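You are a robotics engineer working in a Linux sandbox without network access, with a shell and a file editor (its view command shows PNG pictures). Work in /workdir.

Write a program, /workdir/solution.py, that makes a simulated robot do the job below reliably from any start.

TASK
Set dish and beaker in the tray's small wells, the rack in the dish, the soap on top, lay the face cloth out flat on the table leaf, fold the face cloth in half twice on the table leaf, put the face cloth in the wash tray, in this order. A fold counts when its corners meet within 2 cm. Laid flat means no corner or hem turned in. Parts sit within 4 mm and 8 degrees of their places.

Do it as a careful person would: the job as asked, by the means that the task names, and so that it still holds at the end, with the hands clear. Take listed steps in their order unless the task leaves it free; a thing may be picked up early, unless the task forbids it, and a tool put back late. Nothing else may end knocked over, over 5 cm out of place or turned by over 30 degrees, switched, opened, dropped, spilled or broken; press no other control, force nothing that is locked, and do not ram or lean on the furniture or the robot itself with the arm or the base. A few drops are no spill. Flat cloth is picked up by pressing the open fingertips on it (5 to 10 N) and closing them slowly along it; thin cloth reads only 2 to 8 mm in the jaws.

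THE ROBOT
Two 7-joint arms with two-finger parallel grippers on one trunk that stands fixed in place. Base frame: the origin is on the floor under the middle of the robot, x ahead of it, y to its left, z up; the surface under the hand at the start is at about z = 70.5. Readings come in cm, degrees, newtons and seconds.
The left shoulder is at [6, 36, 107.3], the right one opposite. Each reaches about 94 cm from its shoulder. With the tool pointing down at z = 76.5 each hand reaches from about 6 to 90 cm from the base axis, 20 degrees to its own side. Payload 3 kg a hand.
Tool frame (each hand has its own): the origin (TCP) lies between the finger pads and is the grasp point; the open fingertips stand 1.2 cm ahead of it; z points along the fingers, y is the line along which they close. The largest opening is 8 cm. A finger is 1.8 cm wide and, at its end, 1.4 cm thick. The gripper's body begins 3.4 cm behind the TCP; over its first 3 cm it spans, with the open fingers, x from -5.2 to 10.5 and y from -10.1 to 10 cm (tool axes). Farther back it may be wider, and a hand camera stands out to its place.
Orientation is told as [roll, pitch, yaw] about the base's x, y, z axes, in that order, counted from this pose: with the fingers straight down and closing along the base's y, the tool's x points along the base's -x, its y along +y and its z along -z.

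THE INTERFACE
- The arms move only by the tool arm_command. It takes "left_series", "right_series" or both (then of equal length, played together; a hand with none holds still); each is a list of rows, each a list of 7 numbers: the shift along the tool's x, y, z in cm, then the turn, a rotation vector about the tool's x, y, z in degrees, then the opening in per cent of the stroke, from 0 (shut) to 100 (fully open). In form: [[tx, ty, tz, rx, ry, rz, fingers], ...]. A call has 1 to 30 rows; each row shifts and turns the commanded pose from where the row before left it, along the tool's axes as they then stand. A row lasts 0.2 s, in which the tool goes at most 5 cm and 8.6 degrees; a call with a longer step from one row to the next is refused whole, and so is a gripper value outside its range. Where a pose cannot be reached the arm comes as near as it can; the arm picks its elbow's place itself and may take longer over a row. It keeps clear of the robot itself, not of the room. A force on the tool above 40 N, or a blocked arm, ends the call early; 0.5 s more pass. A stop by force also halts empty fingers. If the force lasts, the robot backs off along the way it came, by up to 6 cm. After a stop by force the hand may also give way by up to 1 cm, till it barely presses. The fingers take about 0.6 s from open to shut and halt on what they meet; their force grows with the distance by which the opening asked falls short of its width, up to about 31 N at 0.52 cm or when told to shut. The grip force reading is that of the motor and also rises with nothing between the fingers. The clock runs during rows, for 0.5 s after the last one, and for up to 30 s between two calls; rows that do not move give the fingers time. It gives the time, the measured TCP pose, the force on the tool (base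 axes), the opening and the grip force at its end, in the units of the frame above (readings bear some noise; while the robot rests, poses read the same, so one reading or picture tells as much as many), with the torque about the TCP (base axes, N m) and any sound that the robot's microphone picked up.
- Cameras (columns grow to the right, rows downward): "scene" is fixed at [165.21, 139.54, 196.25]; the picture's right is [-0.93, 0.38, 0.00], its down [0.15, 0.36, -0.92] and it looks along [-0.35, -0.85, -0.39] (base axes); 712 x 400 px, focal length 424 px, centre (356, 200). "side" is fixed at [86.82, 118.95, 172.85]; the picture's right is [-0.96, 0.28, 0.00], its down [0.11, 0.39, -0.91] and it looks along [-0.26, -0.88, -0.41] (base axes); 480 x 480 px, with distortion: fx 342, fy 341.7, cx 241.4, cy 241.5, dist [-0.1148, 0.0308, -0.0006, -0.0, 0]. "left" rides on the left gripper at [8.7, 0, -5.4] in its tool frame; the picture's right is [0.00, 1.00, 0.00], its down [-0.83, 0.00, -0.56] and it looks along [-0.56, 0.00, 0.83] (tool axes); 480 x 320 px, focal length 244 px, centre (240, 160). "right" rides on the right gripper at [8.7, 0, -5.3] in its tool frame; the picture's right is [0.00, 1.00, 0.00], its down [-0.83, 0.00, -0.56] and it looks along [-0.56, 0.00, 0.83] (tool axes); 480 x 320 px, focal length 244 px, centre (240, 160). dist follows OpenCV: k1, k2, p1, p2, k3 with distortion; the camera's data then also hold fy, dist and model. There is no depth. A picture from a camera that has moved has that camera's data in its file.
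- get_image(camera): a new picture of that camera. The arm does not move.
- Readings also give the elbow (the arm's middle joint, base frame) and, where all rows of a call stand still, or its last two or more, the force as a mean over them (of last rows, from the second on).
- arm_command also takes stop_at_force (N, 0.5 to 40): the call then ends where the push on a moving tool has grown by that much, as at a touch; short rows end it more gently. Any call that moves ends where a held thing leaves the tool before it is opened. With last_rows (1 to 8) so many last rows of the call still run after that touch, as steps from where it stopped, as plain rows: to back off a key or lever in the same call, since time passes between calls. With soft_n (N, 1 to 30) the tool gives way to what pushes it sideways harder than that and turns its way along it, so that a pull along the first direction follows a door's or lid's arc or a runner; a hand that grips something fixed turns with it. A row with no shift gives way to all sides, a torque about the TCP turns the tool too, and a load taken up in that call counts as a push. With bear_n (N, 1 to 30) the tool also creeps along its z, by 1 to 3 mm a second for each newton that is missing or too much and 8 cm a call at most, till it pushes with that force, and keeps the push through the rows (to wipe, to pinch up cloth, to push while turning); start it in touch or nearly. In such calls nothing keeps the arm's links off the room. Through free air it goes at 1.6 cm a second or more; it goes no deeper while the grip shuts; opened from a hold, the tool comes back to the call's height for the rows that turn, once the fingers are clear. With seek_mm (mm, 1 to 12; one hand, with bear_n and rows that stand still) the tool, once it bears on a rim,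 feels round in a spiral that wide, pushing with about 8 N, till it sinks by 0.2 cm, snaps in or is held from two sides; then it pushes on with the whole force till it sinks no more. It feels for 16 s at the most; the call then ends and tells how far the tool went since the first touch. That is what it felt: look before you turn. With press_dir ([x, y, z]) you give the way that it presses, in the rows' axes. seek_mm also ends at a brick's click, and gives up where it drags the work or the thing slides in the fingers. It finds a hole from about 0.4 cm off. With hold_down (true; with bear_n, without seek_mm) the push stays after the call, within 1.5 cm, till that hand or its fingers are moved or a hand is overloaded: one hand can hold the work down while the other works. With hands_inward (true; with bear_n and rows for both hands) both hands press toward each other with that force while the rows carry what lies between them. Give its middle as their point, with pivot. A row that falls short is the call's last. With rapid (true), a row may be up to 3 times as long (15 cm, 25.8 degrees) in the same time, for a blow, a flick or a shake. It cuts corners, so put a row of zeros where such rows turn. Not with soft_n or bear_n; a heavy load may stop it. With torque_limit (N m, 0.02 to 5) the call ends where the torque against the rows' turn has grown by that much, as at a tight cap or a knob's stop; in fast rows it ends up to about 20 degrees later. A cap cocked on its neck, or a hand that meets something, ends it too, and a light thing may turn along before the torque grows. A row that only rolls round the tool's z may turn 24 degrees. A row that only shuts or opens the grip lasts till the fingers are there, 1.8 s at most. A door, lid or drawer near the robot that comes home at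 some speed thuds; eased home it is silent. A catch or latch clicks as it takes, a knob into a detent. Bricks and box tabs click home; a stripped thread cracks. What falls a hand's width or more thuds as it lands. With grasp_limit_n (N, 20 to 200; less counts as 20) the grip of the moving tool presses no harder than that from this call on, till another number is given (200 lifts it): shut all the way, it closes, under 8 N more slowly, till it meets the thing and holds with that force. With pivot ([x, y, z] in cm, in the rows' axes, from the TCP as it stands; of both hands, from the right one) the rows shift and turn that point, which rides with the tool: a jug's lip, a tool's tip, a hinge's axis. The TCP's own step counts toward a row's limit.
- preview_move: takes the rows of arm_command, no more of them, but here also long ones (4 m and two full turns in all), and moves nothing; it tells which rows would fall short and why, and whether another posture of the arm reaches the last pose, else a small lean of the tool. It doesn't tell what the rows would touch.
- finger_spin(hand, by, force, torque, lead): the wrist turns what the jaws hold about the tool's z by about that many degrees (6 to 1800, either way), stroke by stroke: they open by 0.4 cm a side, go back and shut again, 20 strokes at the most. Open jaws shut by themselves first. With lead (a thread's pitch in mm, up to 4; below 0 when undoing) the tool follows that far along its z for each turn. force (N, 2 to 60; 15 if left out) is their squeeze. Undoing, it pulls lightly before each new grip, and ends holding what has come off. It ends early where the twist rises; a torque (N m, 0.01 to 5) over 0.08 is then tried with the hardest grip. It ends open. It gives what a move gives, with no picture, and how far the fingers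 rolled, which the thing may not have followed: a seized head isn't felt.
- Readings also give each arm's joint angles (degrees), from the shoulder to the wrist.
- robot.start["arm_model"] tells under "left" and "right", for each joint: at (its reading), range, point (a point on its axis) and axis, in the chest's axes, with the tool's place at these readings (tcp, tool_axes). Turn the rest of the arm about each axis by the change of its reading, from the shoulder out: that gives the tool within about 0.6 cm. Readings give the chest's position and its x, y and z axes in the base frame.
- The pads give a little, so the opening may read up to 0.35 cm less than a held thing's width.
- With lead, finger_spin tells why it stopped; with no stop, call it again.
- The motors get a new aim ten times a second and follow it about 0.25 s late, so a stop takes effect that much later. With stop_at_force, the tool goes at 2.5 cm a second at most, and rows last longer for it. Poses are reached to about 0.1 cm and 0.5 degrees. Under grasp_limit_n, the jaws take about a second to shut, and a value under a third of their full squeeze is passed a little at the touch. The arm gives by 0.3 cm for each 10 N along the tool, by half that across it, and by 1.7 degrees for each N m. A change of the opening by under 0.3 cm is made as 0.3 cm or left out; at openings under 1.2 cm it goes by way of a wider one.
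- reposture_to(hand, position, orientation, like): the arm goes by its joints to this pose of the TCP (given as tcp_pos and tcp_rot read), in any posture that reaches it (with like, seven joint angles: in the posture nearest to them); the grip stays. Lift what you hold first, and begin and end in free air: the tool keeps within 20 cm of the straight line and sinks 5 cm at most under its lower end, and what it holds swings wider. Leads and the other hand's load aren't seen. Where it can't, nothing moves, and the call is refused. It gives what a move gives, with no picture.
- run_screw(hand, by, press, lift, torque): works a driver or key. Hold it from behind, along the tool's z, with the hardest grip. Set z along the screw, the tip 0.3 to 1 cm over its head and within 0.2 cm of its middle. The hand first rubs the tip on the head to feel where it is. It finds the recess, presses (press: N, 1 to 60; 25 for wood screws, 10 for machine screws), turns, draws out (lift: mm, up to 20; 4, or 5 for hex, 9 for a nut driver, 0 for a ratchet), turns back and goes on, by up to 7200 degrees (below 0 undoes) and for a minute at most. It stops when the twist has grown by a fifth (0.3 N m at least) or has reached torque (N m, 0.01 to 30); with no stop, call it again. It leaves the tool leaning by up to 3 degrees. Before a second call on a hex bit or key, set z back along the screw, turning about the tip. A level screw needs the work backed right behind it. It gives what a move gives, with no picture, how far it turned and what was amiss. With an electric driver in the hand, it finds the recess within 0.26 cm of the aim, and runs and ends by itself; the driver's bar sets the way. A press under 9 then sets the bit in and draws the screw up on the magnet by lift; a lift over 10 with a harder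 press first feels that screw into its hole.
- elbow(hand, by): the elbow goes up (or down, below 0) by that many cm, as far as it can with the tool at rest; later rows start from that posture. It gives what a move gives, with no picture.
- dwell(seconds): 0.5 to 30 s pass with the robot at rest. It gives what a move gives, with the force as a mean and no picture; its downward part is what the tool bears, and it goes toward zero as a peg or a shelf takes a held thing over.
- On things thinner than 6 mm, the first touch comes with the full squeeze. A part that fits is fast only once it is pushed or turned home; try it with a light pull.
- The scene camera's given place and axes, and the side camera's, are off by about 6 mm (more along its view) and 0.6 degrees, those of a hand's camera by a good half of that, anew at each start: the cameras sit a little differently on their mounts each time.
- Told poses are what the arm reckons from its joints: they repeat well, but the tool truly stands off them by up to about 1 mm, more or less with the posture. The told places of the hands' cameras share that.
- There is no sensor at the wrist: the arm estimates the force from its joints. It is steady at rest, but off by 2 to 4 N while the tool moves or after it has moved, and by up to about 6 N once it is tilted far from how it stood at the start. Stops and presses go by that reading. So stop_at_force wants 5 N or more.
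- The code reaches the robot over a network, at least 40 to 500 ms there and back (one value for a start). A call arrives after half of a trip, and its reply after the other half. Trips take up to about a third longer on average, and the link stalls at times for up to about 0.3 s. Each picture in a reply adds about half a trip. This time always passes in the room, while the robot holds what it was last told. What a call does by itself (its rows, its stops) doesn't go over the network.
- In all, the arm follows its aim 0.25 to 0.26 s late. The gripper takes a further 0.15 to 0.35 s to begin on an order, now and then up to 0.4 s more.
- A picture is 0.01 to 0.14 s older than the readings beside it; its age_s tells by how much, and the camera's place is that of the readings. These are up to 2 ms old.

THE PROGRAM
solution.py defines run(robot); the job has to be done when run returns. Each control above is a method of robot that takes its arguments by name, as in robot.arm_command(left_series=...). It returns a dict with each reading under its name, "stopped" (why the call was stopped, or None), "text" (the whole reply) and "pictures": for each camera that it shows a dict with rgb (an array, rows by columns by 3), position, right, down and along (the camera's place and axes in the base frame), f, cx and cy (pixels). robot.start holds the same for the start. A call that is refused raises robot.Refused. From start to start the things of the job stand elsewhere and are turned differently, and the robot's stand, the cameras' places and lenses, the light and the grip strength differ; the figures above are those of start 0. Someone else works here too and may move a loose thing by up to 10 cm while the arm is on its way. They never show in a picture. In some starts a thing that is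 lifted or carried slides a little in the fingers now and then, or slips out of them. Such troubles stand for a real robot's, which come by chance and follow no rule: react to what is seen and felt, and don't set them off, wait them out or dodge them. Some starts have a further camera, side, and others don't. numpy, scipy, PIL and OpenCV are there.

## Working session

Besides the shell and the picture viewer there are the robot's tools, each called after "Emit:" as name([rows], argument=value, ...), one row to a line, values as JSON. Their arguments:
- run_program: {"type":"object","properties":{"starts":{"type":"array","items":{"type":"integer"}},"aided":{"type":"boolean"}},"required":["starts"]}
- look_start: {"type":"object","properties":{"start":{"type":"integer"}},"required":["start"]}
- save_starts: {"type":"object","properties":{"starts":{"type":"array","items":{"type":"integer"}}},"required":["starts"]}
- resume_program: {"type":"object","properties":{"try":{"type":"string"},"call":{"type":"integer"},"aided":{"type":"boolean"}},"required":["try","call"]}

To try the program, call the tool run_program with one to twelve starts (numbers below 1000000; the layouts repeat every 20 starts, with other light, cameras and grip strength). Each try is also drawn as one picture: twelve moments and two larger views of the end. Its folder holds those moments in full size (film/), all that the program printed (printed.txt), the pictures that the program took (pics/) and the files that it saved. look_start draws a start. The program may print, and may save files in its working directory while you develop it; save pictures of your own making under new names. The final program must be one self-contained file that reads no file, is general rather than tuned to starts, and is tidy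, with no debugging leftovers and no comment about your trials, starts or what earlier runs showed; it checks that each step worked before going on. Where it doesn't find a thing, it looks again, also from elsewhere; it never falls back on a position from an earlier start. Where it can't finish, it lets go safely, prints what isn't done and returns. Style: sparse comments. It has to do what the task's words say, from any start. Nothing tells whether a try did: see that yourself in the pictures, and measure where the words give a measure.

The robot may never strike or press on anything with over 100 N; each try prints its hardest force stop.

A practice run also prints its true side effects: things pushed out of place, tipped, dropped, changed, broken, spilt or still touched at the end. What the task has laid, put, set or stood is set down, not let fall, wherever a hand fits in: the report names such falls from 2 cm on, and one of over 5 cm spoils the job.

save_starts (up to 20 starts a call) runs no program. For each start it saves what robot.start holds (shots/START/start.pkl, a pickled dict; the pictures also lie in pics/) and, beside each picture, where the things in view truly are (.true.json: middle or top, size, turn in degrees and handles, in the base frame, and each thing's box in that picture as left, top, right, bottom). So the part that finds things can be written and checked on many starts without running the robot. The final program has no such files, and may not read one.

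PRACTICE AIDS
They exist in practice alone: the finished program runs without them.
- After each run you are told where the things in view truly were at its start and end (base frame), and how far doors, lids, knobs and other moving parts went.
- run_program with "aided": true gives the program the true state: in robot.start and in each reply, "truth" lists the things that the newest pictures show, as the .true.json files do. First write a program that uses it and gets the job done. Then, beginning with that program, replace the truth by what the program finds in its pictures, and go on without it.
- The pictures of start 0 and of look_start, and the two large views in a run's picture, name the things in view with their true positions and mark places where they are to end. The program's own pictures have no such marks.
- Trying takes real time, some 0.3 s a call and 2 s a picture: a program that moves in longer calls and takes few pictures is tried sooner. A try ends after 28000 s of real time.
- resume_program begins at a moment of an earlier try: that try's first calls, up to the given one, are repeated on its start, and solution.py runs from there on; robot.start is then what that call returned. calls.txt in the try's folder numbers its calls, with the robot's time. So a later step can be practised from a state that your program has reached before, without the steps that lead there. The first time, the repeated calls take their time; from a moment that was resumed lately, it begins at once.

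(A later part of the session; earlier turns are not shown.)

View /tmp/a.png

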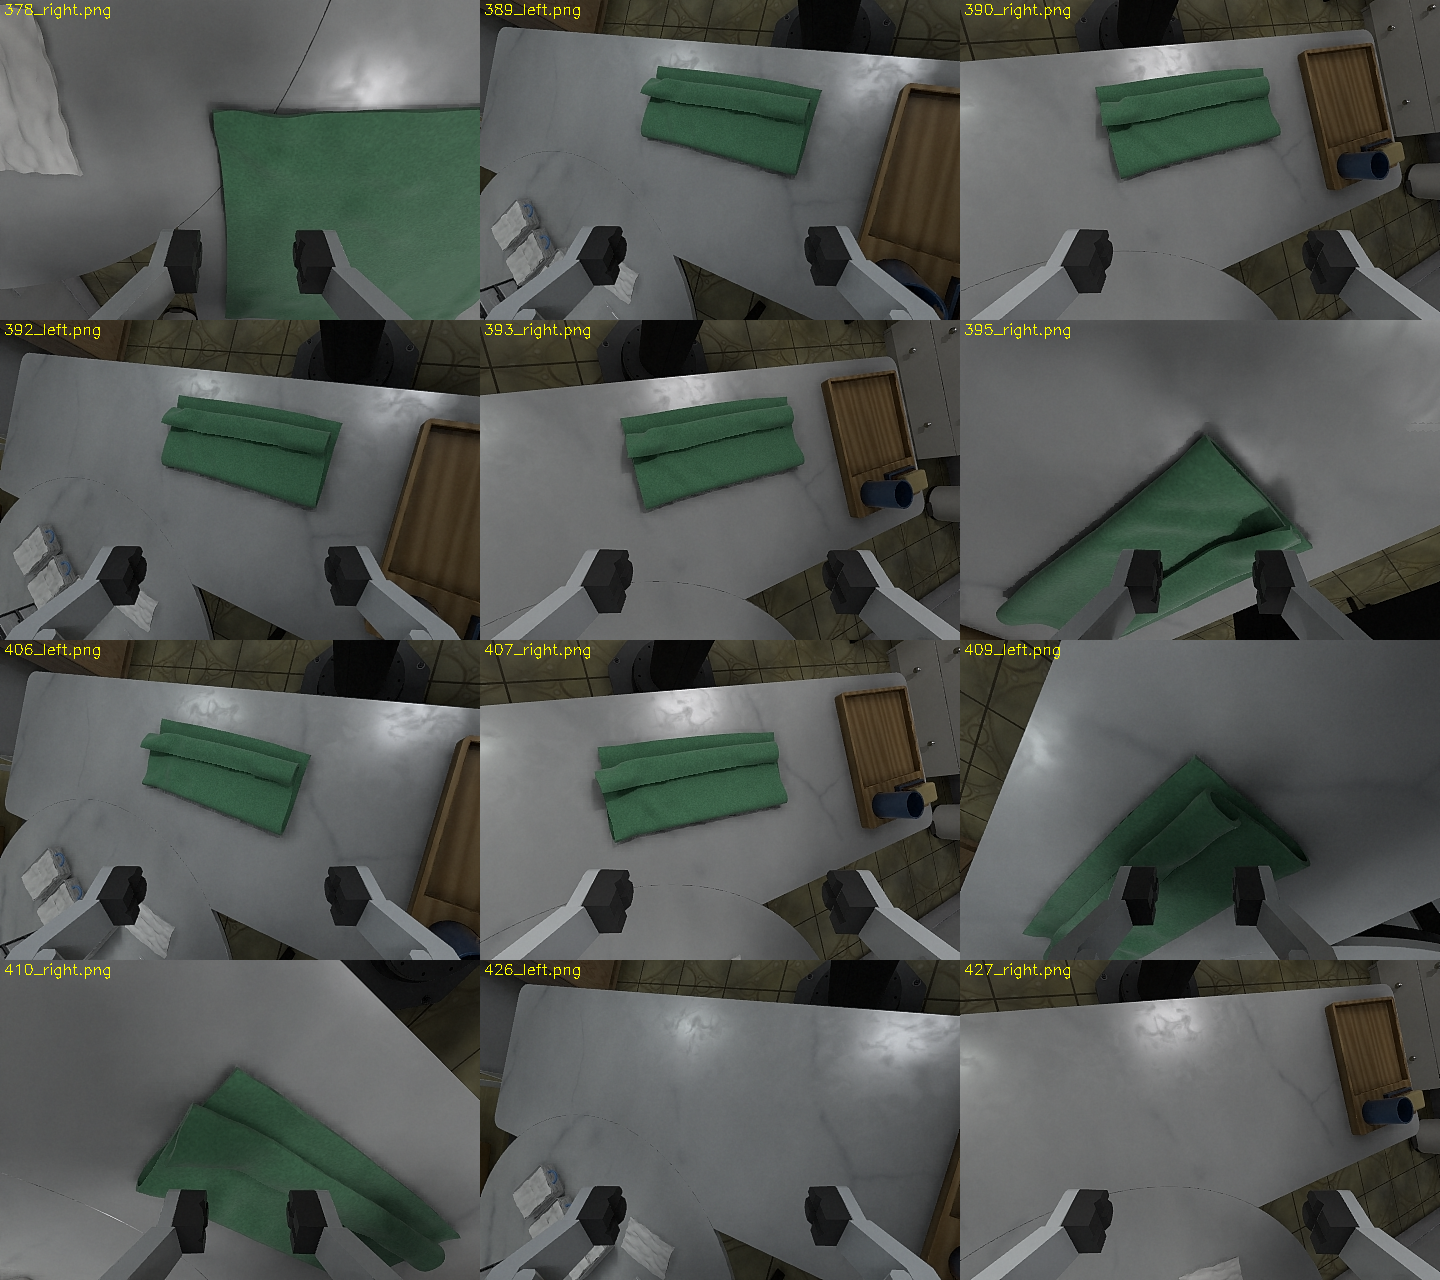

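```bash
cd /workdir && cmp solution.py src/sol_060.txt && wc -l solution.py src/*.py && cat src/40_cloth.py
```

```text
  1672 solution.py
   112 src/00_head.py
   290 src/10_vision.py
   229 src/20_motion.py
   419 src/30_parts.py
   600 src/40_cloth.py
    22 src/90_run.py
    56 src/base0.py
    29 src/clog.py
    31 src/devwrap.py
    33 src/e1.py
    17 src/e10.py
     1 src/e11.py
    30 src/e12.py
    17 src/e13.py
    31 src/e14.py
    24 src/e15.py
    31 src/e16.py
    24 src/e2.py
     9 src/e20.py
    16 src/e21.py
    17 src/e22.py
    29 src/e23.py
    21 src/e24.py
     6 src/e25.py
    10 src/e26.py
    24 src/e3.py
    30 src/e4.py
    21 src/e5.py
    41 src/e6.py
    23 src/e7.py
    18 src/e8.py
    20 src/e9.py
     9 src/ecommon.py
    12 src/r0.py
    35 src/w1.py
     8 src/w2.py
    19 src/w3.py
    25 src/w4.py
  4061 total
# ---------------------------------------------------------------- the face cloth: seeing it

CLOTH_SIDE = 29.7
LAYER = 0.4

# A point of the cloth's outline: `along` is its place on the way round, `flaw` grows
# the less it looks like one of the cloth's own corners lying flat.
Corner = namedtuple("Corner", "tip outward angle along flaw")


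def line_through(points):
    middle = points.mean(axis=0)
    way = np.linalg.svd(points - middle)[2][0]
    return middle, way * np.sign(way @ (points[-1] - points[0]) or 1)


def meeting(first, second):
    """Where two lines, each a point and a direction, cross."""
    normal = across(second[1])
    return first[0] + first[1] * ((second[0] - first[0]) @ normal) / (first[1] @ normal or 1e-9)


class Patch:
    """The cloth's outline at height z, as far as the views agree on it."""

    SPACING = 0.25

    def __init__(self, views, low, high, z):
        self.views, self.z = views, z
        self.grid = grid = Grid(low, high, 0.15)
        green, seen = grid.merge(views, z, lambda v: v.colour("green"))
        green = cv2.GaussianBlur((green * (seen > 0.5)).astype(np.float32), (0, 0), 1)
        solid = (green > np.where(seen > 1.5, 0.62, 0.5)).astype(np.uint8)
        contours = cv2.findContours(solid, cv2.RETR_EXTERNAL, cv2.CHAIN_APPROX_NONE)[0]
        contour = max(contours, key=cv2.contourArea, default=np.zeros((1, 1, 2), np.int32))
        self.mask = cv2.fillPoly(np.zeros_like(solid), [contour], 1) > 0
        self.area = self.mask.sum() * grid.step ** 2
        self.middle = grid.xy[self.mask].mean(axis=0)
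        self.whole = bool((seen[ndimage.binary_dilation(self.mask, iterations=4)] > 0.5).all())
        first, last = (grid.merge([view], z, lambda v: v.colour("green"))[0] for view in (views[0], views[-1]))
        self.parallax = abs(first - last) * (seen > 1.9)
        light = np.log(grid.merge(views, z, lambda v: v.smooth[..., 1])[0] + 0.02).astype(np.float32)
        self.shading = cv2.GaussianBlur(light, (0, 0), 1.5)
        self.inner = ndimage.binary_erosion(self.mask, iterations=5)
        self.rucked = self.shadow_area()

        points = ndimage.gaussian_filter1d(grid.low + grid.step * contour[:, 0, ::-1], 1.5, axis=0, mode="wrap")
        if (across(points.T).T * np.roll(points, -1, axis=0)).sum() < 0:
            points = points[::-1]
        closed = np.vstack([points, points[:1]])
        way = np.r_[0, np.cumsum(np.linalg.norm(np.diff(closed, axis=0), axis=1))]
        self.length = way[-1]
        self.along = np.arange(0, self.length + 1e-6, self.SPACING)
        self.points = np.c_[np.interp(self.along, way, closed[:, 0]), np.interp(self.along, way, closed[:, 1])]
        back, ahead = self.points - self.point(self.along - 1.25), self.point(self.along + 1.25) - self.points
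        self.bend = np.degrees(np.arctan2((across(back.T).T * ahead).sum(axis=1), (back * ahead).sum(axis=1)))

    def shadow_area(self):
        """The area, well inside the outline, where the light changes as it does at a ruck or a hem."""
        steep = False
        for view in self.views:
            light, seen = self.grid.merge([view], self.z, lambda v: v.smooth[..., 1])
            slope = ndimage.gaussian_gradient_magnitude(np.log(light + 0.02), 1.5) / self.grid.step
            steep |= (slope > 0.33) & (ndimage.minimum_filter(seen, 11) > 0.99)
        return (steep & ndimage.binary_erosion(self.mask, iterations=13)).sum() * self.grid.step ** 2

    def point(self, along):
        return self.points[np.round(np.asarray(along) / self.SPACING).astype(int) % len(self.points)]

    def features(self, along):
        """The outline near a place, read as two straight sides that meet."""
        spot = self.point(along)
        sides = [self.point(along + sign * np.linspace(0.8, 3.8, 13)) for sign in (-1, 1)]
        lines = [line_through(side) for side in sides]
        angle = (heading(lines[0][1]) - heading(lines[1][1])) % 360
        tip = meeting(*lines) if 35 < angle < 135 else spot
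        wavy = max(abs((side - middle) @ across(way)).max() for side, (middle, way) in zip(sides, lines))
        radius = np.linalg.norm(self.grid.xy - spot, axis=2)
        raised = self.parallax[radius < 3.5].sum() * self.grid.step ** 2 / 7
        shades = self.shading[self.inner & (radius < 4.5)]
        return (tip if dist(tip, spot) < 0.9 else spot, -direction(heading(lines[1][1]) + angle / 2), angle,
                dist(tip, spot), wavy, raised, shades.std() if len(shades) > 20 else 0.3)

    def corner_at(self, along):
        tip, outward, angle, blunt, wavy, raised, uneven = self.features(along)
        flaw = (min(max(abs(angle - 88) - 8, 0) / 15, 2.5) + 2 * min(max(blunt - 0.6, 0), 0.7)
                + 4 * max(wavy - 0.12, 0) + 2 * max(raised - 0.2, 0) + 6 * max(uneven - 0.06, 0))
        return Corner(tip, outward, angle, along, flaw)

    def corners(self):
        bend = ndimage.gaussian_filter1d(self.bend, 1, mode="wrap")
        peaks = (bend == ndimage.maximum_filter1d(bend, 15, mode="wrap")) & (bend > 35)
        return [self.corner_at(along) for along in self.along[peaks]]

    def holds(self):
        """The corners, and points along the rest of the outline, that could be pinched."""
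        corners = self.corners()
        others = [self.corner_at(along) for along in np.arange(0, self.length, 2.0)
                  if all(abs(wrap(along - corner.along, self.length)) > 3.5 for corner in corners)]
        return corners, [point for point in others if point.angle < 200]

    def kinks(self, first, second):
        """The length of the shorter way round between two corners, and its sharpest bend."""
        span = wrap(second.along - first.along, self.length)
        inside = abs(wrap(self.along - first.along - span / 2, self.length)) < abs(span) / 2 - 2.5
        return abs(span), abs(self.bend[inside]).max(initial=0)

    def quad(self):
        """The corners of the four-sided figure that fits the outline, and the worst misfit.

        They run near left, near right, far right, far left.
        """
        box = cv2.boxPoints(cv2.minAreaRect(self.points.astype(np.float32))).astype(float)
        box = np.array(sorted(box, key=lambda p: (heading(p - box.mean(axis=0)) - 90) % 360))
        for _ in range(2):
            lines = []
            for start, end in zip(box, np.roll(box, -1, axis=0)):
                way, length = unit(end - start), dist(start, end)
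                place, depth = (self.points - start) @ way, (self.points - start) @ across(way)
                near = (abs(place - length / 2) < length / 2 - 1.2) & (depth < 3)
                lines.append(line_through(self.points[near]) if near.sum() > 5 else (start, way))
            box = np.array([meeting(lines[k - 1], lines[k]) for k in range(4)])
        rim = np.linspace(box, np.roll(box, -1, axis=0), 40).reshape(-1, 1, 2)
        gaps = np.linalg.norm(rim - self.points, axis=2)
        return box, max(gaps.min(axis=1).max(), gaps.min(axis=0).max())

    def corner_spread(self):
        """How far apart the four corners of the twice folded cloth lie, at its near right.

        Seen from the right, lower layers show shaded beyond the top one; askew, they lengthen that side.
        """
        view, quad = self.views[-1], self.quad()[0]
        way, sides = unit(quad[2] - quad[1]), side_lengths(quad)
        band = quad[1] + np.linspace(1.2, 4.2, 16)[:, None, None] * way - np.outer(np.arange(-4, 2, 0.1), across(way))
        uv = view.project(np.dstack([band, np.full(band.shape[:2], self.z)]))
        light = np.log(sample(view.smooth[..., 1], uv)).mean(axis=0)
        beyond_top = np.logical_or.accumulate(light < np.median(light[:12]) - 0.13)
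        step = 0.1 * (beyond_top & (sample(view.colour("green"), uv).mean(axis=0) > 0.5)).sum()
        return np.hypot(0.8 * step - 0.05, 0.55 + max(sides[1] - sides[3] + 0.3, 0))


def side_lengths(quad):
    """Of the near, right, far and left sides."""
    return np.linalg.norm(np.roll(quad, -1, axis=0) - quad, axis=1)


# ---------------------------------------------------------------- the face cloth: handling it

# How far in from the edge a pinch is made, how wide it starts, through how many layers,
# and the least gap that they leave between the jaws.
Pinch = namedtuple("Pinch", "inset opening layers thickness")
CORNER_PINCH = Pinch(2.2, 3.8, 1, 0.26)
TOP_PINCH = Pinch(2.2, 3.3, 1, 0.26)
HEM_PINCH = Pinch(1.7, 3.8, 1, 0.26)
END_PINCH = Pinch(2.6, 4.2, 2, 0.78)
SPINE_PINCH = Pinch(3.9, 6.5, 4, 1.4)
TOUCH = TABLE + TIP + 0.3
# The stages of the work; at each, the outline's near, right, far and left sides, and their play.
# The hem that the cloth was laid by lies a little short, so it belongs far: inside the folds.
FLAT, HALVED, QUARTERED, STOWED = range(4)
OUTLINES = {FLAT: (29.9, 29.2, 28.9, 29.2), HALVED: (30.0, 15.0) * 2,
            QUARTERED: (15.1, 15.1, 14.8, 15.1), STOWED: (14.3, 15.2) * 2}
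PLAY = {FLAT: 0.85, HALVED: 1.6, QUARTERED: 1.25, STOWED: 2.2}
# The gripper's body and its camera reach about 3 cm beyond these points of the tool frame.
BODY_CORE = np.array([(0, y, 0) for y in (-7.2, -3.6, 0, 3.6, 7.2)] + [(7.5, 0, 0)])
TAUT_WIDTH = 25.5
# The hands' way as they lay the cloth: along the sweep from the leaf's middle, and height.
# The level stretch drags the lower hem a little, so that it trails instead of tucking under.
HANGING = (-20.0, 32.0)
SWEEP = ((-18.5, 26.0), (-10.5, 25.2), (-2.3, 19.5), (6.3, 10.3), (10.7, 5.0), (13.4, 2.3))


def widened(pinch, extra):
    return pinch._replace(inset=pinch.inset + extra / 2, opening=pinch.opening + extra)


def facing(outward):
    """Tool axes that close across this direction, with the camera on its side."""
    return tool_axes(heading(outward) + 180)


def corner_grip(hand, corner, pinch=CORNER_PINCH):
    """The tool pose that pinches up a ridge along a corner's diagonal."""
    axes = facing(corner.outward)
    return leant(hand, at(corner.tip - pinch.inset * corner.outward, TOUCH), axes, axes[:, 1])


def elbow_room(poses):
    """The room to spare, seen from above, between the two arms and between the two hands."""
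    arms = np.linalg.norm(arm_spans({hand: position for hand, (position, _) in poses.items()}), axis=2)
    girth = np.interp(np.linspace(0, 1, len(arms)), (0.83, 1), (9.75, 7.75))
    left, right = ((position + BODY_CORE @ axes.T)[:, :2] for position, axes in poses.values())
    return min((arms - girth[:, None] - girth).min(), np.linalg.norm(left[:, None] - right, axis=2).min() - 9)


def swing(starts, ends):
    """Paths for both hands from one pair of poses to another, bent apart where they would meet."""
    paths = {hand: [] for hand in HANDS}
    for share in np.linspace(0, 1, 9):
        poses = {hand: blend(hand, starts[hand], ends[hand], share) for hand in HANDS}
        apart = unit(poses["left"][0] - poses["right"][0]) * max(-elbow_room(poses), 0) / 2
        for hand, (position, axes) in poses.items():
            paths[hand].append((position + SIDE[hand] * apart, axes))
    return paths


def sweep_way(left, right, middle):
    """1 if cloth held at these two points is laid away from the robot with its face up, else -1."""
    return 1 if across(left - right) @ (middle - right) > 0 else -1


def arch(start, end, height):
    """Points of a half wave from one point over to another."""
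    angles = np.linspace(0, np.pi, 11)[1:]
    shares = (1 - np.cos(angles)) / 4 + angles / (2 * np.pi)
    return start + np.outer(shares, end - start) + np.outer(height * np.sin(angles), UP)


class Cloth:
    """Spreads, folds and stows the face cloth."""

    def __init__(self, arms, parts):
        self.arms, self.parts = arms, parts
        self.middle = None
        self.reached = -1
        self.released = []
        self.crease_side = 0

    @property
    def home(self):
        """The middle of the place on the leaf where the cloth is spread."""
        return np.array([self.parts.leaf_x, self.parts.tray.foot[1] - 35])

    @property
    def well(self):
        return self.parts.tray.point([*LARGE_WELL, 0])[:2]

    # ---- looking

    def views_of(self, spot, distance):
        """Pictures of a spot from both sides."""
        arms, target = self.arms, at(spot + (0.5, 0), TABLE)
        arms.opening.update(left=STROKE, right=STROKE)
        poses = {hand: vantage(hand, target, distance, 0, NADIR_PITCH, -SIDE[hand] * 26) for hand in HANDS}
        arms.reach(poses)
        return [arms.look(hand) for hand in HANDS]

    def overview(self, layers=1):
        """Find the whole cloth, first where it was last seen."""
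        for spot in (self.middle, self.home, self.home - (0, 30), self.home + (0, 20)):
            for _ in range(2):
                patch = Patch(self.views_of(spot, 42), spot - 40, spot + 40, TABLE + 0.3 + (layers - 1) * LAYER / 2)
                if patch.area < 60:
                    break
                if patch.whole and dist(patch.middle, spot) < 12:
                    self.middle = patch.middle
                    return patch
                spot = patch.middle
        raise Failed("the face cloth was not found")

    def close_up(self, hand, spot, layers=1):
        return Patch([self.arms.look(hand)], spot - 12, spot + 12, TABLE + 0.3 + (layers - 1) * LAYER / 2)

    def stage(self, patch):
        """How far the work on the cloth has come; None if it lies in no neat shape."""
        quad, misfit = patch.quad()
        fits = [stage for stage, sides in OUTLINES.items() if abs(side_lengths(quad) - sides).max() < PLAY[stage]]
        if abs(quad - self.well).max() < 10:
            return STOWED if STOWED in fits and misfit < 2 and patch.rucked < 8 else None
        on_leaf = abs(quad[:, 0] - self.home[0]).max() < 18.5 and quad[:, 1].max() < self.home[1] + 17
        for stage in (FLAT, HALVED, QUARTERED) if on_leaf else (QUARTERED,):
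            area = OUTLINES[stage][0] * OUTLINES[stage][1]
            if stage in fits and misfit < 1.3 and patch.rucked < 2.5 and abs(patch.area - area) < 6 + 0.033 * area:
                return stage if stage != QUARTERED or patch.corner_spread() < 2 else None
        return None

    # ---- gripping

    def hover(self, grips, pinch):
        self.arms.opening.update({hand: pinch.opening for hand in grips})
< truncated lines 322-361 >
...or hand, corner in corners.items():
            patch = self.close_up(hand, corner.tip)
            if patch.area < 10:
                return False
            nearest = patch.corner_at(patch.along[np.linalg.norm(patch.points - corner.tip, axis=1).argmin()])
            seen = min(patch.corners() + [nearest], key=lambda c: dist(c.tip, corner.tip) + 1.5 * (c is nearest))
            if dist(seen.tip, corner.tip) > 2 or seen.outward @ corner.outward < 0.7:
                return False
            grips[hand] = grip(hand, seen, pinch)
        return self.pinch(grips, pinch, inward)

    def seize(self, corners, inward, pinch):
        """Take corners; after a miss, once more with a wider pinch."""
        return any(self.take_corners(corners, inward, widened(pinch, extra)) for extra in (0, 0.7))

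    def let_go(self, hands, pinch):
        self.released = [self.arms.pose(hand)[0] for hand in hands]
        if any(self.arms.opening[hand] < pinch.opening - 0.8 for hand in hands):
            self.arms.grip({hand: pinch.opening - 0.8 for hand in hands}, rows=1)
        self.arms.shift({hand: 7 * UP for hand in hands}, speed=2)

    def carry(self, paths, pinch, speed=2.2, settle=0):
        """Move the pinched cloth. If that ends early, set down what is still held."""
        arms = self.arms
        if arms.move(paths, speed=speed, settle=settle) and all(arms.gap(hand) > 0.15 for hand in paths):
            return True
        goals = {}
        for hand in paths:
            position, axes = arms.pose(hand)
            if arms.gap(hand) > 0.15:
                spot = self.on_leaf(position[:2]) if position[2] > TABLE + 10 else position
                goals[hand] = [(at(spot, min(position[2], TOUCH + 3)), axes)]
        if goals:
            arms.move(goals, speed=2.2)
        self.let_go(paths, pinch)
        return False

    def on_leaf(self, spot):
        return np.clip(spot, self.home - (9, 25), self.home + (9, 12))

    # ---- spreading

    def grip_cost(self, hand, corner):
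        """Endless where the pinch would be off the leaf or too near the seated parts."""
        position, axes = corner_grip(hand, corner)
        tall = [self.parts.seat_pose(shape).foot for shape in (BEAKER, SOAP)]
        room = min(dist(point, spot) for point in position + BODY_CORE @ axes.T for spot in tall)
        brink = abs(position[0] - self.home[0]) - 15.5
        if brink > 1.8 or room < 8.5:
            return np.inf
        return corner.flaw + 3 * max(strain(hand, position, axes), 0) + max(brink, 0)

    def repeat_cost(self, *corners):
        """Taking hold just where the hands last let go would only repeat that move."""
        return 3.0 * all(any(dist(corner.tip, spot) < 5 for spot in self.released) for corner in corners)

    def on_crease(self, patch, point):
        """Whether a point is on the side where the cloth, if it lies double, was last folded or let go."""
        return patch.area < 560 and self.crease_side * (point.tip[0] - patch.middle[0]) > 3

    def best_hold(self, patch, bias):
        """The hand and the point of the outline for a one-handed move."""
        corners, others = patch.holds()
        options = [(self.grip_cost(hand, point) + self.repeat_cost(point) + bias(hand, point) + toll, hand, point)
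                   for points, toll in ((corners, 0), (others, 8)) for hand, point in product(HANDS, points)]
        cost, hand, point = min(options, key=lambda option: option[0])
        if np.isinf(cost):
            raise Failed("the face cloth lies where it cannot be pinched safely")
        return hand, point

    def best_pair(self, patch):
        """The two points of the outline, by hand, that most likely are the ends of one hem."""
        points = sum(patch.holds(), [])
        holds = [[(point, corner_grip(hand, point), self.grip_cost(hand, point)) for point in points] for hand in HANDS]
        options = []
        for (left, left_grip, left_cost), (right, right_grip, right_cost) in product(*holds):
            room = elbow_room({"left": left_grip, "right": right_grip})
            if room > 1.5:
                span, kink = patch.kinks(left, right)
                cost = min(max(abs(span - CLOTH_SIDE) - 1.5, 0) / 3, 3) + min(max(kink - 20, 0) / 25, 1.5)
                cost += left_cost + right_cost + max(5.5 - room, 0) / 3 + self.repeat_cost(left, right)
                cost += 0.6 * (sweep_way(left.tip, right.tip, patch.middle) < 0)
                cost += 3.0 * (self.on_crease(patch, left) and self.on_crease(patch, right))
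                options.append((cost, {"left": left, "right": right}))
        return min(options, key=lambda option: option[0], default=(np.inf, None))

    def pull(self, patch):
        """Draw the likeliest corner out from the heap."""
        hand, corner = self.best_hold(patch, lambda hand, point: dist(shoulder(hand), point.tip) / 200)
        if not self.seize({hand: corner}, {hand: -corner.outward}, CORNER_PINCH):
            return
        position, axes = self.arms.pose(hand)
        spots = self.home + np.array(list(product(range(-11, 12), range(-22, 14))))
        goal = min(spots, key=lambda spot: dist(spot, position) + 3 * max(strain(hand, at(spot, TOUCH), axes), 0)
                   + 3 * max(dist(position, patch.middle) + 8 - dist(spot, patch.middle), 0))
        path = [position + 3 * UP, at(goal, TOUCH + 3.5), at(goal, TOUCH + 1)]
        if self.carry({hand: [(point, axes) for point in path]}, CORNER_PINCH):
            self.let_go([hand], CORNER_PINCH)
        self.middle = patch.middle + (goal - position[:2]) / 2

    def shake_out(self, patch):
        """Let the cloth hang from the top layer of a corner, then trail it down along the leaf.

        Folding leaves the loose corners at the near right, so that side comes first.
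        """
        hand, corner = self.best_hold(patch, lambda hand, point: 2 * (hand == "left") + 0.12 * point.tip.sum())
        if not self.seize({hand: corner}, {hand: -corner.outward}, TOP_PINCH):
            return
        (position, axes), trailing = self.arms.pose(hand), facing((0, SIDE[hand]))
        lane = [self.home + (-2, -8 + SIDE[hand] * y) for y in range(-18, 21)]
        lane = [spot for spot in lane if strain(hand, at(spot, TABLE + 35), trailing) < 0] or lane[-1:]
        path = [(at(position, TABLE + 22), axes)]
        path += [leant(hand, at(lane[0] + share * (lane[-1] - lane[0]), TABLE + height), trailing)
                 for share, height in ((0, 36), (0.2, 30), (0.6, 17), (1, 2.5))]
        if self.carry({hand: path}, CORNER_PINCH):
            self.let_go([hand], CORNER_PINCH)
        self.middle, self.crease_side = (lane[0] + lane[-1]) / 2, 0

    def lay(self, patch, corners):
        """Lift the cloth by two points, draw it taut between them and sweep it down on the leaf."""
        arms = self.arms
        inward = {hand: unit(corners[OTHER[hand]].tip - corners[hand].tip) for hand in HANDS}
        # A cloth that has been laid down double is taken by its top layer alone.
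        if not self.seize(corners, inward, TOP_PINCH if self.crease_side and patch.area < 600 else CORNER_PINCH):
            return
        left, right = (arms.pose(hand)[0][:2] for hand in HANDS)
        self.crease_side = sweep = sweep_way(left, right, patch.middle)

        def poses(hand, stations):
            early, aside = max(width - 27, 0) / 4, 13 - width * (hand == "right")
            return [leant(hand, at(self.home + (sweep * (way - early * (way + 20) / 17), aside), TABLE + height),
                          facing((sweep, SIDE[hand]))) for way, height in stations]

        def tension():
            return (arms.force("right")[1] - arms.force("left")[1]) / 2

        width = np.clip(dist(left, right), 19.5, TAUT_WIDTH - 1.5)
        lifted = {hand: (at(arms.pose(hand)[0], TABLE + 20), arms.pose(hand)[1]) for hand in HANDS}
        hanging = {hand: poses(hand, [HANGING])[0] for hand in HANDS}
        if not self.carry(swing(lifted, hanging), CORNER_PINCH, speed=3, settle=3):
            return
        slack = min(tension(), 1.5)
        while tension() - slack < 2.2 and width < 37:
            width += 1.0 if width < 27 else 2.0
            if not self.carry({hand: poses(hand, [HANGING]) for hand in HANDS}, CORNER_PINCH, speed=1, settle=2):
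                return
        if self.carry({hand: poses(hand, SWEEP) for hand in HANDS}, CORNER_PINCH):
            self.let_go(HANDS, CORNER_PINCH)
        self.middle = self.home

    def spread(self):
        """Lay the cloth flat, and return its outline."""
        pulls = idle = widest = 0
        for _ in range(40):
            patch = self.overview()
            if self.stage(patch) == FLAT:
                return patch
            idle, widest = 0 if patch.area > widest + 25 else idle + 1, max(widest, patch.area)
            cost, corners = self.best_pair(patch)
            packed = patch.area < 300 and patch.quad()[1] < 1.6
            if packed or idle > 6 or (pulls > 1 and np.isinf(cost)):
                self.shake_out(patch)
                pulls = idle = widest = 0
            elif cost < (np.inf if pulls > 1 or (pulls and idle) or patch.area > 600 else 1.5 + 1.5 * pulls):
                self.lay(patch, corners)
                pulls = 0
            else:
                self.pull(patch)
                pulls += 1
        raise Failed("the face cloth could not be laid flat")

    # ---- folding

    def fold_once(self, patch, extra):
        """Bring the far corners over to the near ones."""
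        quad = patch.quad()[0]
        way = (quad[0] + quad[1] - quad[2] - quad[3]) / 2
        ahead, left = -unit(way), unit(quad[0] + quad[3] - quad[1] - quad[2])
        far = {hand: Corner(tip, unit(ahead + SIDE[hand] * left), 90, 0, 0) for hand, tip in zip(HANDS, quad[:1:-1])}

        def hem_grip(hand, corner, pinch):
            return at(corner.tip - pinch.inset * ahead - 1.6 * SIDE[hand] * left, TOUCH), facing(SIDE[hand] * left)

        if not self.take_corners(far, {hand: -ahead for hand in HANDS}, widened(HEM_PINCH, extra), hem_grip):
            return
        # The top layer is set a little to the right: on the inside of the second fold, it gains that back.
        way += (7.3 + 2 * extra) * ahead - 0.7 * left
        paths = {}
        for hand in HANDS:
            position, axes = self.arms.pose(hand)
            paths[hand] = [(point, axes) for point in arch(position, at(position[:2] + way, TOUCH + 2.6), 10.5)]
        if self.carry(paths, HEM_PINCH):
            self.let_go(HANDS, HEM_PINCH)
        self.middle = quad.mean(axis=0) - 6 * ahead

    def take_side(self, hand, quad, pinch):
        """Pinch the middle of the left side, after a close look at it."""
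        spot, outward = (quad[0] + quad[3]) / 2, across(unit(quad[3] + quad[2] - quad[0] - quad[1]))
        axes = facing(across(outward))
        if not self.hover({hand: (at(spot - pinch.inset * outward, TOUCH + 2), axes)}, pinch):
            return False
        offsets = self.close_up(hand, spot, pinch.layers).points - spot
        beyond = (offsets @ outward)[(abs(offsets @ across(outward)) < 2.5) & (abs(offsets @ outward) < 3)]
        if len(beyond) < 8 or abs(np.median(beyond)) > 1.5:
            return False
        position = at(spot + (np.median(beyond) - pinch.inset) * outward, TOUCH)
        return self.pinch({hand: (position, axes)}, pinch, {hand: -outward})

    def fold_again(self, patch):
        """Bring the left end over to the right one."""
        quad = patch.quad()[0]
        if not self.take_side("right", quad, END_PINCH):
            return
        position, axes = self.arms.pose("right")
        way = (quad[1] + quad[2] - quad[0] - quad[3]) / 2
        left = -unit(way)
        end = at(position[:2] + way + 8.75 * left + 0.4 * across(left), TOUCH + 4.4)
        # The hand rolls over with the flap, which would else stay curled back behind the fingers.
        path = [(point, turn(at(across(left), 0), -45 * min((k + 1) / 8, 1)) @ axes)
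                for k, point in enumerate(arch(position, end, 9))]
        if self.carry({"right": path}, END_PINCH):
            self.let_go(["right"], END_PINCH)
        self.middle = quad.mean(axis=0) - 6 * left

    def brush(self, patch):
        """Where the top flap has stayed curled back, stroke it over; returns the new outline."""
        for opening in (STROKE, 0.6):
            quad = patch.quad()[0]
            if self.stage(patch) is not None or abs(side_lengths(quad) - OUTLINES[QUARTERED]).max() > 3:
                break
            end, left = (quad[1] + quad[2]) / 2, unit(quad[0] + quad[3] - quad[1] - quad[2])
            axes = facing(-left)
            path = [(at(end + back * left, TABLE + TIP + height), axes)
                    for back, height in ((11, 4.5), (10, 2.5), (7, 2.5), (4, 4.5), (1, 7))]
            self.arms.opening["right"] = opening
            if self.arms.go("right", path[0]):
                self.arms.move({"right": path[1:]}, speed=2.5)
            patch = self.overview(4)
        return patch

    def stow(self, patch, extra):
        """Take the folded cloth by its spine and slide it over the rim into the large well."""
        self.parts.follow_tray()
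        if not self.take_side("left", patch.quad()[0], widened(SPINE_PINCH, extra)):
            return
        position, axes = self.arms.pose("left")
        path = [(at(position[:2] + (0, y), TABLE + height), axes) for y, height in ((2.5, 5.5), (7, 7))]
        path += [(at(self.well + (0, y), TABLE + height), tool_axes(self.parts.tray.yaw))
                 for y, height in ((-14, 7), (-2, 7), (2.5, 6), (3.7, 3.8))]
        if self.carry({"left": path}, SPINE_PINCH, speed=2):
            self.let_go(["left"], SPINE_PINCH)
        self.middle = self.arms.pose("left")[0][:2] - (0, 3.7)

    def advance(self, patch, misses):
        """Try the next step, and return the outline that it leaves."""
        if self.reached == FLAT:
            self.fold_once(patch, 0.3 * misses)
            return self.overview(2)
        if self.reached == HALVED:
            self.fold_again(patch)
            return self.brush(self.overview(4))
        self.stow(patch, 0.3 * misses)
        return self.overview(4)

    def put_away(self):
        """Spread, fold and stow the cloth; where a step goes wrong, begin again."""
        self.middle = self.home + (-6, 4)
        for _ in range(6):
            patch, self.reached, misses = self.spread(), FLAT, 0
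            while misses < 4:
                patch = self.advance(patch, misses)
                stage = self.stage(patch)
                if stage not in (self.reached, self.reached + 1):
                    break
                self.reached, misses = stage, misses + 1 if stage == self.reached else 0
                if stage == STOWED:
                    return
            self.reached = -1
        raise Failed("the face cloth could not be folded and stowed")
```

```bash
cd /workdir; cat src/90_run.py; ls runs | tail -30
```

```text
# ---------------------------------------------------------------- the job

CLOTH_STEPS = ("lay the face cloth flat", "fold it once", "fold it again", "put it in the tray")


def run(robot):
    arms = Arms(robot)
    parts = Parts(arms)
    cloth = Cloth(arms, parts)
    try:
        parts.survey()
        parts.seat_all()
        cloth.put_away()
        for shape in (BEAKER, SOAP):
            parts.confirm(shape)
    except Failed as failure:
        undone = [f"seat the {shape.name}" for shape in SEATS if shape not in parts.seated]
        undone += CLOTH_STEPS[cloth.reached + 1:]
        print(f"Stopped: {failure}. Not done: {', '.join(undone) or 'the last look at the tray'}.")
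    finally:
        with suppress(Failed):
            arms.withdraw()
059_start226
059_start227
059_start229
059_start230
059_start237
059_start238
060_start300
060_start302
060_start303
060_start305
060_start306
060_start307
060_start309
060_start310
060_start313
060_start314
060_start317
060_start319
061_start301
061_start304
061_start308
061_start311
061_start312
061_start315
061_start316
061_start318
061_start320
061_start329
061_start337
061_start339
```

```bash
cd /workdir && sed -n 318,364p src/40_cloth.py; ls runs/061_start316 | head -20; tail -40 runs/061_start316/calls.txt | cut -c1-260; cat runs/061_start316/printed.txt | tail
```

```text
            return False
        grips = {}
        for hand, corner in corners.items():
            patch = self.close_up(hand, corner.tip)
            if patch.area < 10:
                return False
            nearest = patch.corner_at(patch.along[np.linalg.norm(patch.points - corner.tip, axis=1).argmin()])
            seen = min(patch.corners() + [nearest], key=lambda c: dist(c.tip, corner.tip) + 1.5 * (c is nearest))
            if dist(seen.tip, corner.tip) > 2 or seen.outward @ corner.outward < 0.7:
                return False
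            grips[hand] = grip(hand, seen, pinch)
        return self.pinch(grips, pinch, inward)

    def seize(self, corners, inward, pinch):
        """Take corners; after a miss, once more with a wider pinch."""
        return any(self.take_corners(corners, inward, widened(pinch, extra)) for extra in (0, 0.7))

    def let_go(self, hands, pinch):
        self.released = [self.arms.pose(hand)[0] for hand in hands]
        if any(self.arms.opening[hand] < pinch.opening - 0.8 for hand in hands):
            self.arms.grip({hand: pinch.opening - 0.8 for hand in hands}, rows=1)
        self.arms.shift({hand: 7 * UP for hand in hands}, speed=2)

    def carry(self, paths, pinch, speed=2.2, settle=0):
        """Move the pinched cloth. If that ends early, set down what is still held."""
        arms = self.arms
        if arms.move(paths, speed=speed, settle=settle) and all(arms.gap(hand) > 0.15 for hand in paths):
            return True
        goals = {}
        for hand in paths:
            position, axes = arms.pose(hand)
            if arms.gap(hand) > 0.15:
                spot = self.on_leaf(position[:2]) if position[2] > TABLE + 10 else position
                goals[hand] = [(at(spot, min(position[2], TOUCH + 3)), axes)]
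        if goals:
            arms.move(goals, speed=2.2)
        self.let_go(paths, pinch)
        return False

    def on_leaf(self, spot):
        return np.clip(spot, self.home - (9, 25), self.home + (9, 12))

    # ---- spreading

    def grip_cost(self, hand, corner):
        """Endless where the pinch would be off the leaf or too near the seated parts."""
        position, axes = corner_grip(hand, corner)
calls.txt
film
film.png
pics
printed.txt
solution.py
348 656.0 s arm_command
349 657.6 s arm_command
350 659.1 s arm_command
351 662.3 s arm_command
352 668.5 s arm_command
353 670.7 s arm_command
354 671.9 s arm_command
355 673.5 s arm_command
356 678.6 s arm_command
357 678.7 s get_image
358 678.8 s get_image
359 682.2 s arm_command
360 682.3 s get_image
361 682.4 s get_image
362 683.8 s arm_command
363 685.6 s arm_command
364 687.2 s arm_command
365 689.0 s arm_command
366 695.3 s arm_command
367 700.4 s arm_command
368 701.9 s arm_command
369 703.5 s arm_command
370 705.1 s arm_command
371 706.6 s arm_command
372 710.2 s arm_command
373 711.4 s arm_command
374 713.0 s arm_command
375 715.8 s arm_command
376 715.8 s get_image
377 715.9 s get_image
378 717.5 s arm_command
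379 717.6 s get_image
380 717.7 s get_image
381 720.8 s arm_command
382 720.8 s get_image
383 721.0 s get_image
384 725.1 s arm_command
385 725.1 s get_image
386 725.2 s get_image
387 728.6 s arm_command
Stopped: the face cloth was not found. Not done: lay the face cloth flat, fold it once, fold it again, put it in the tray.
```

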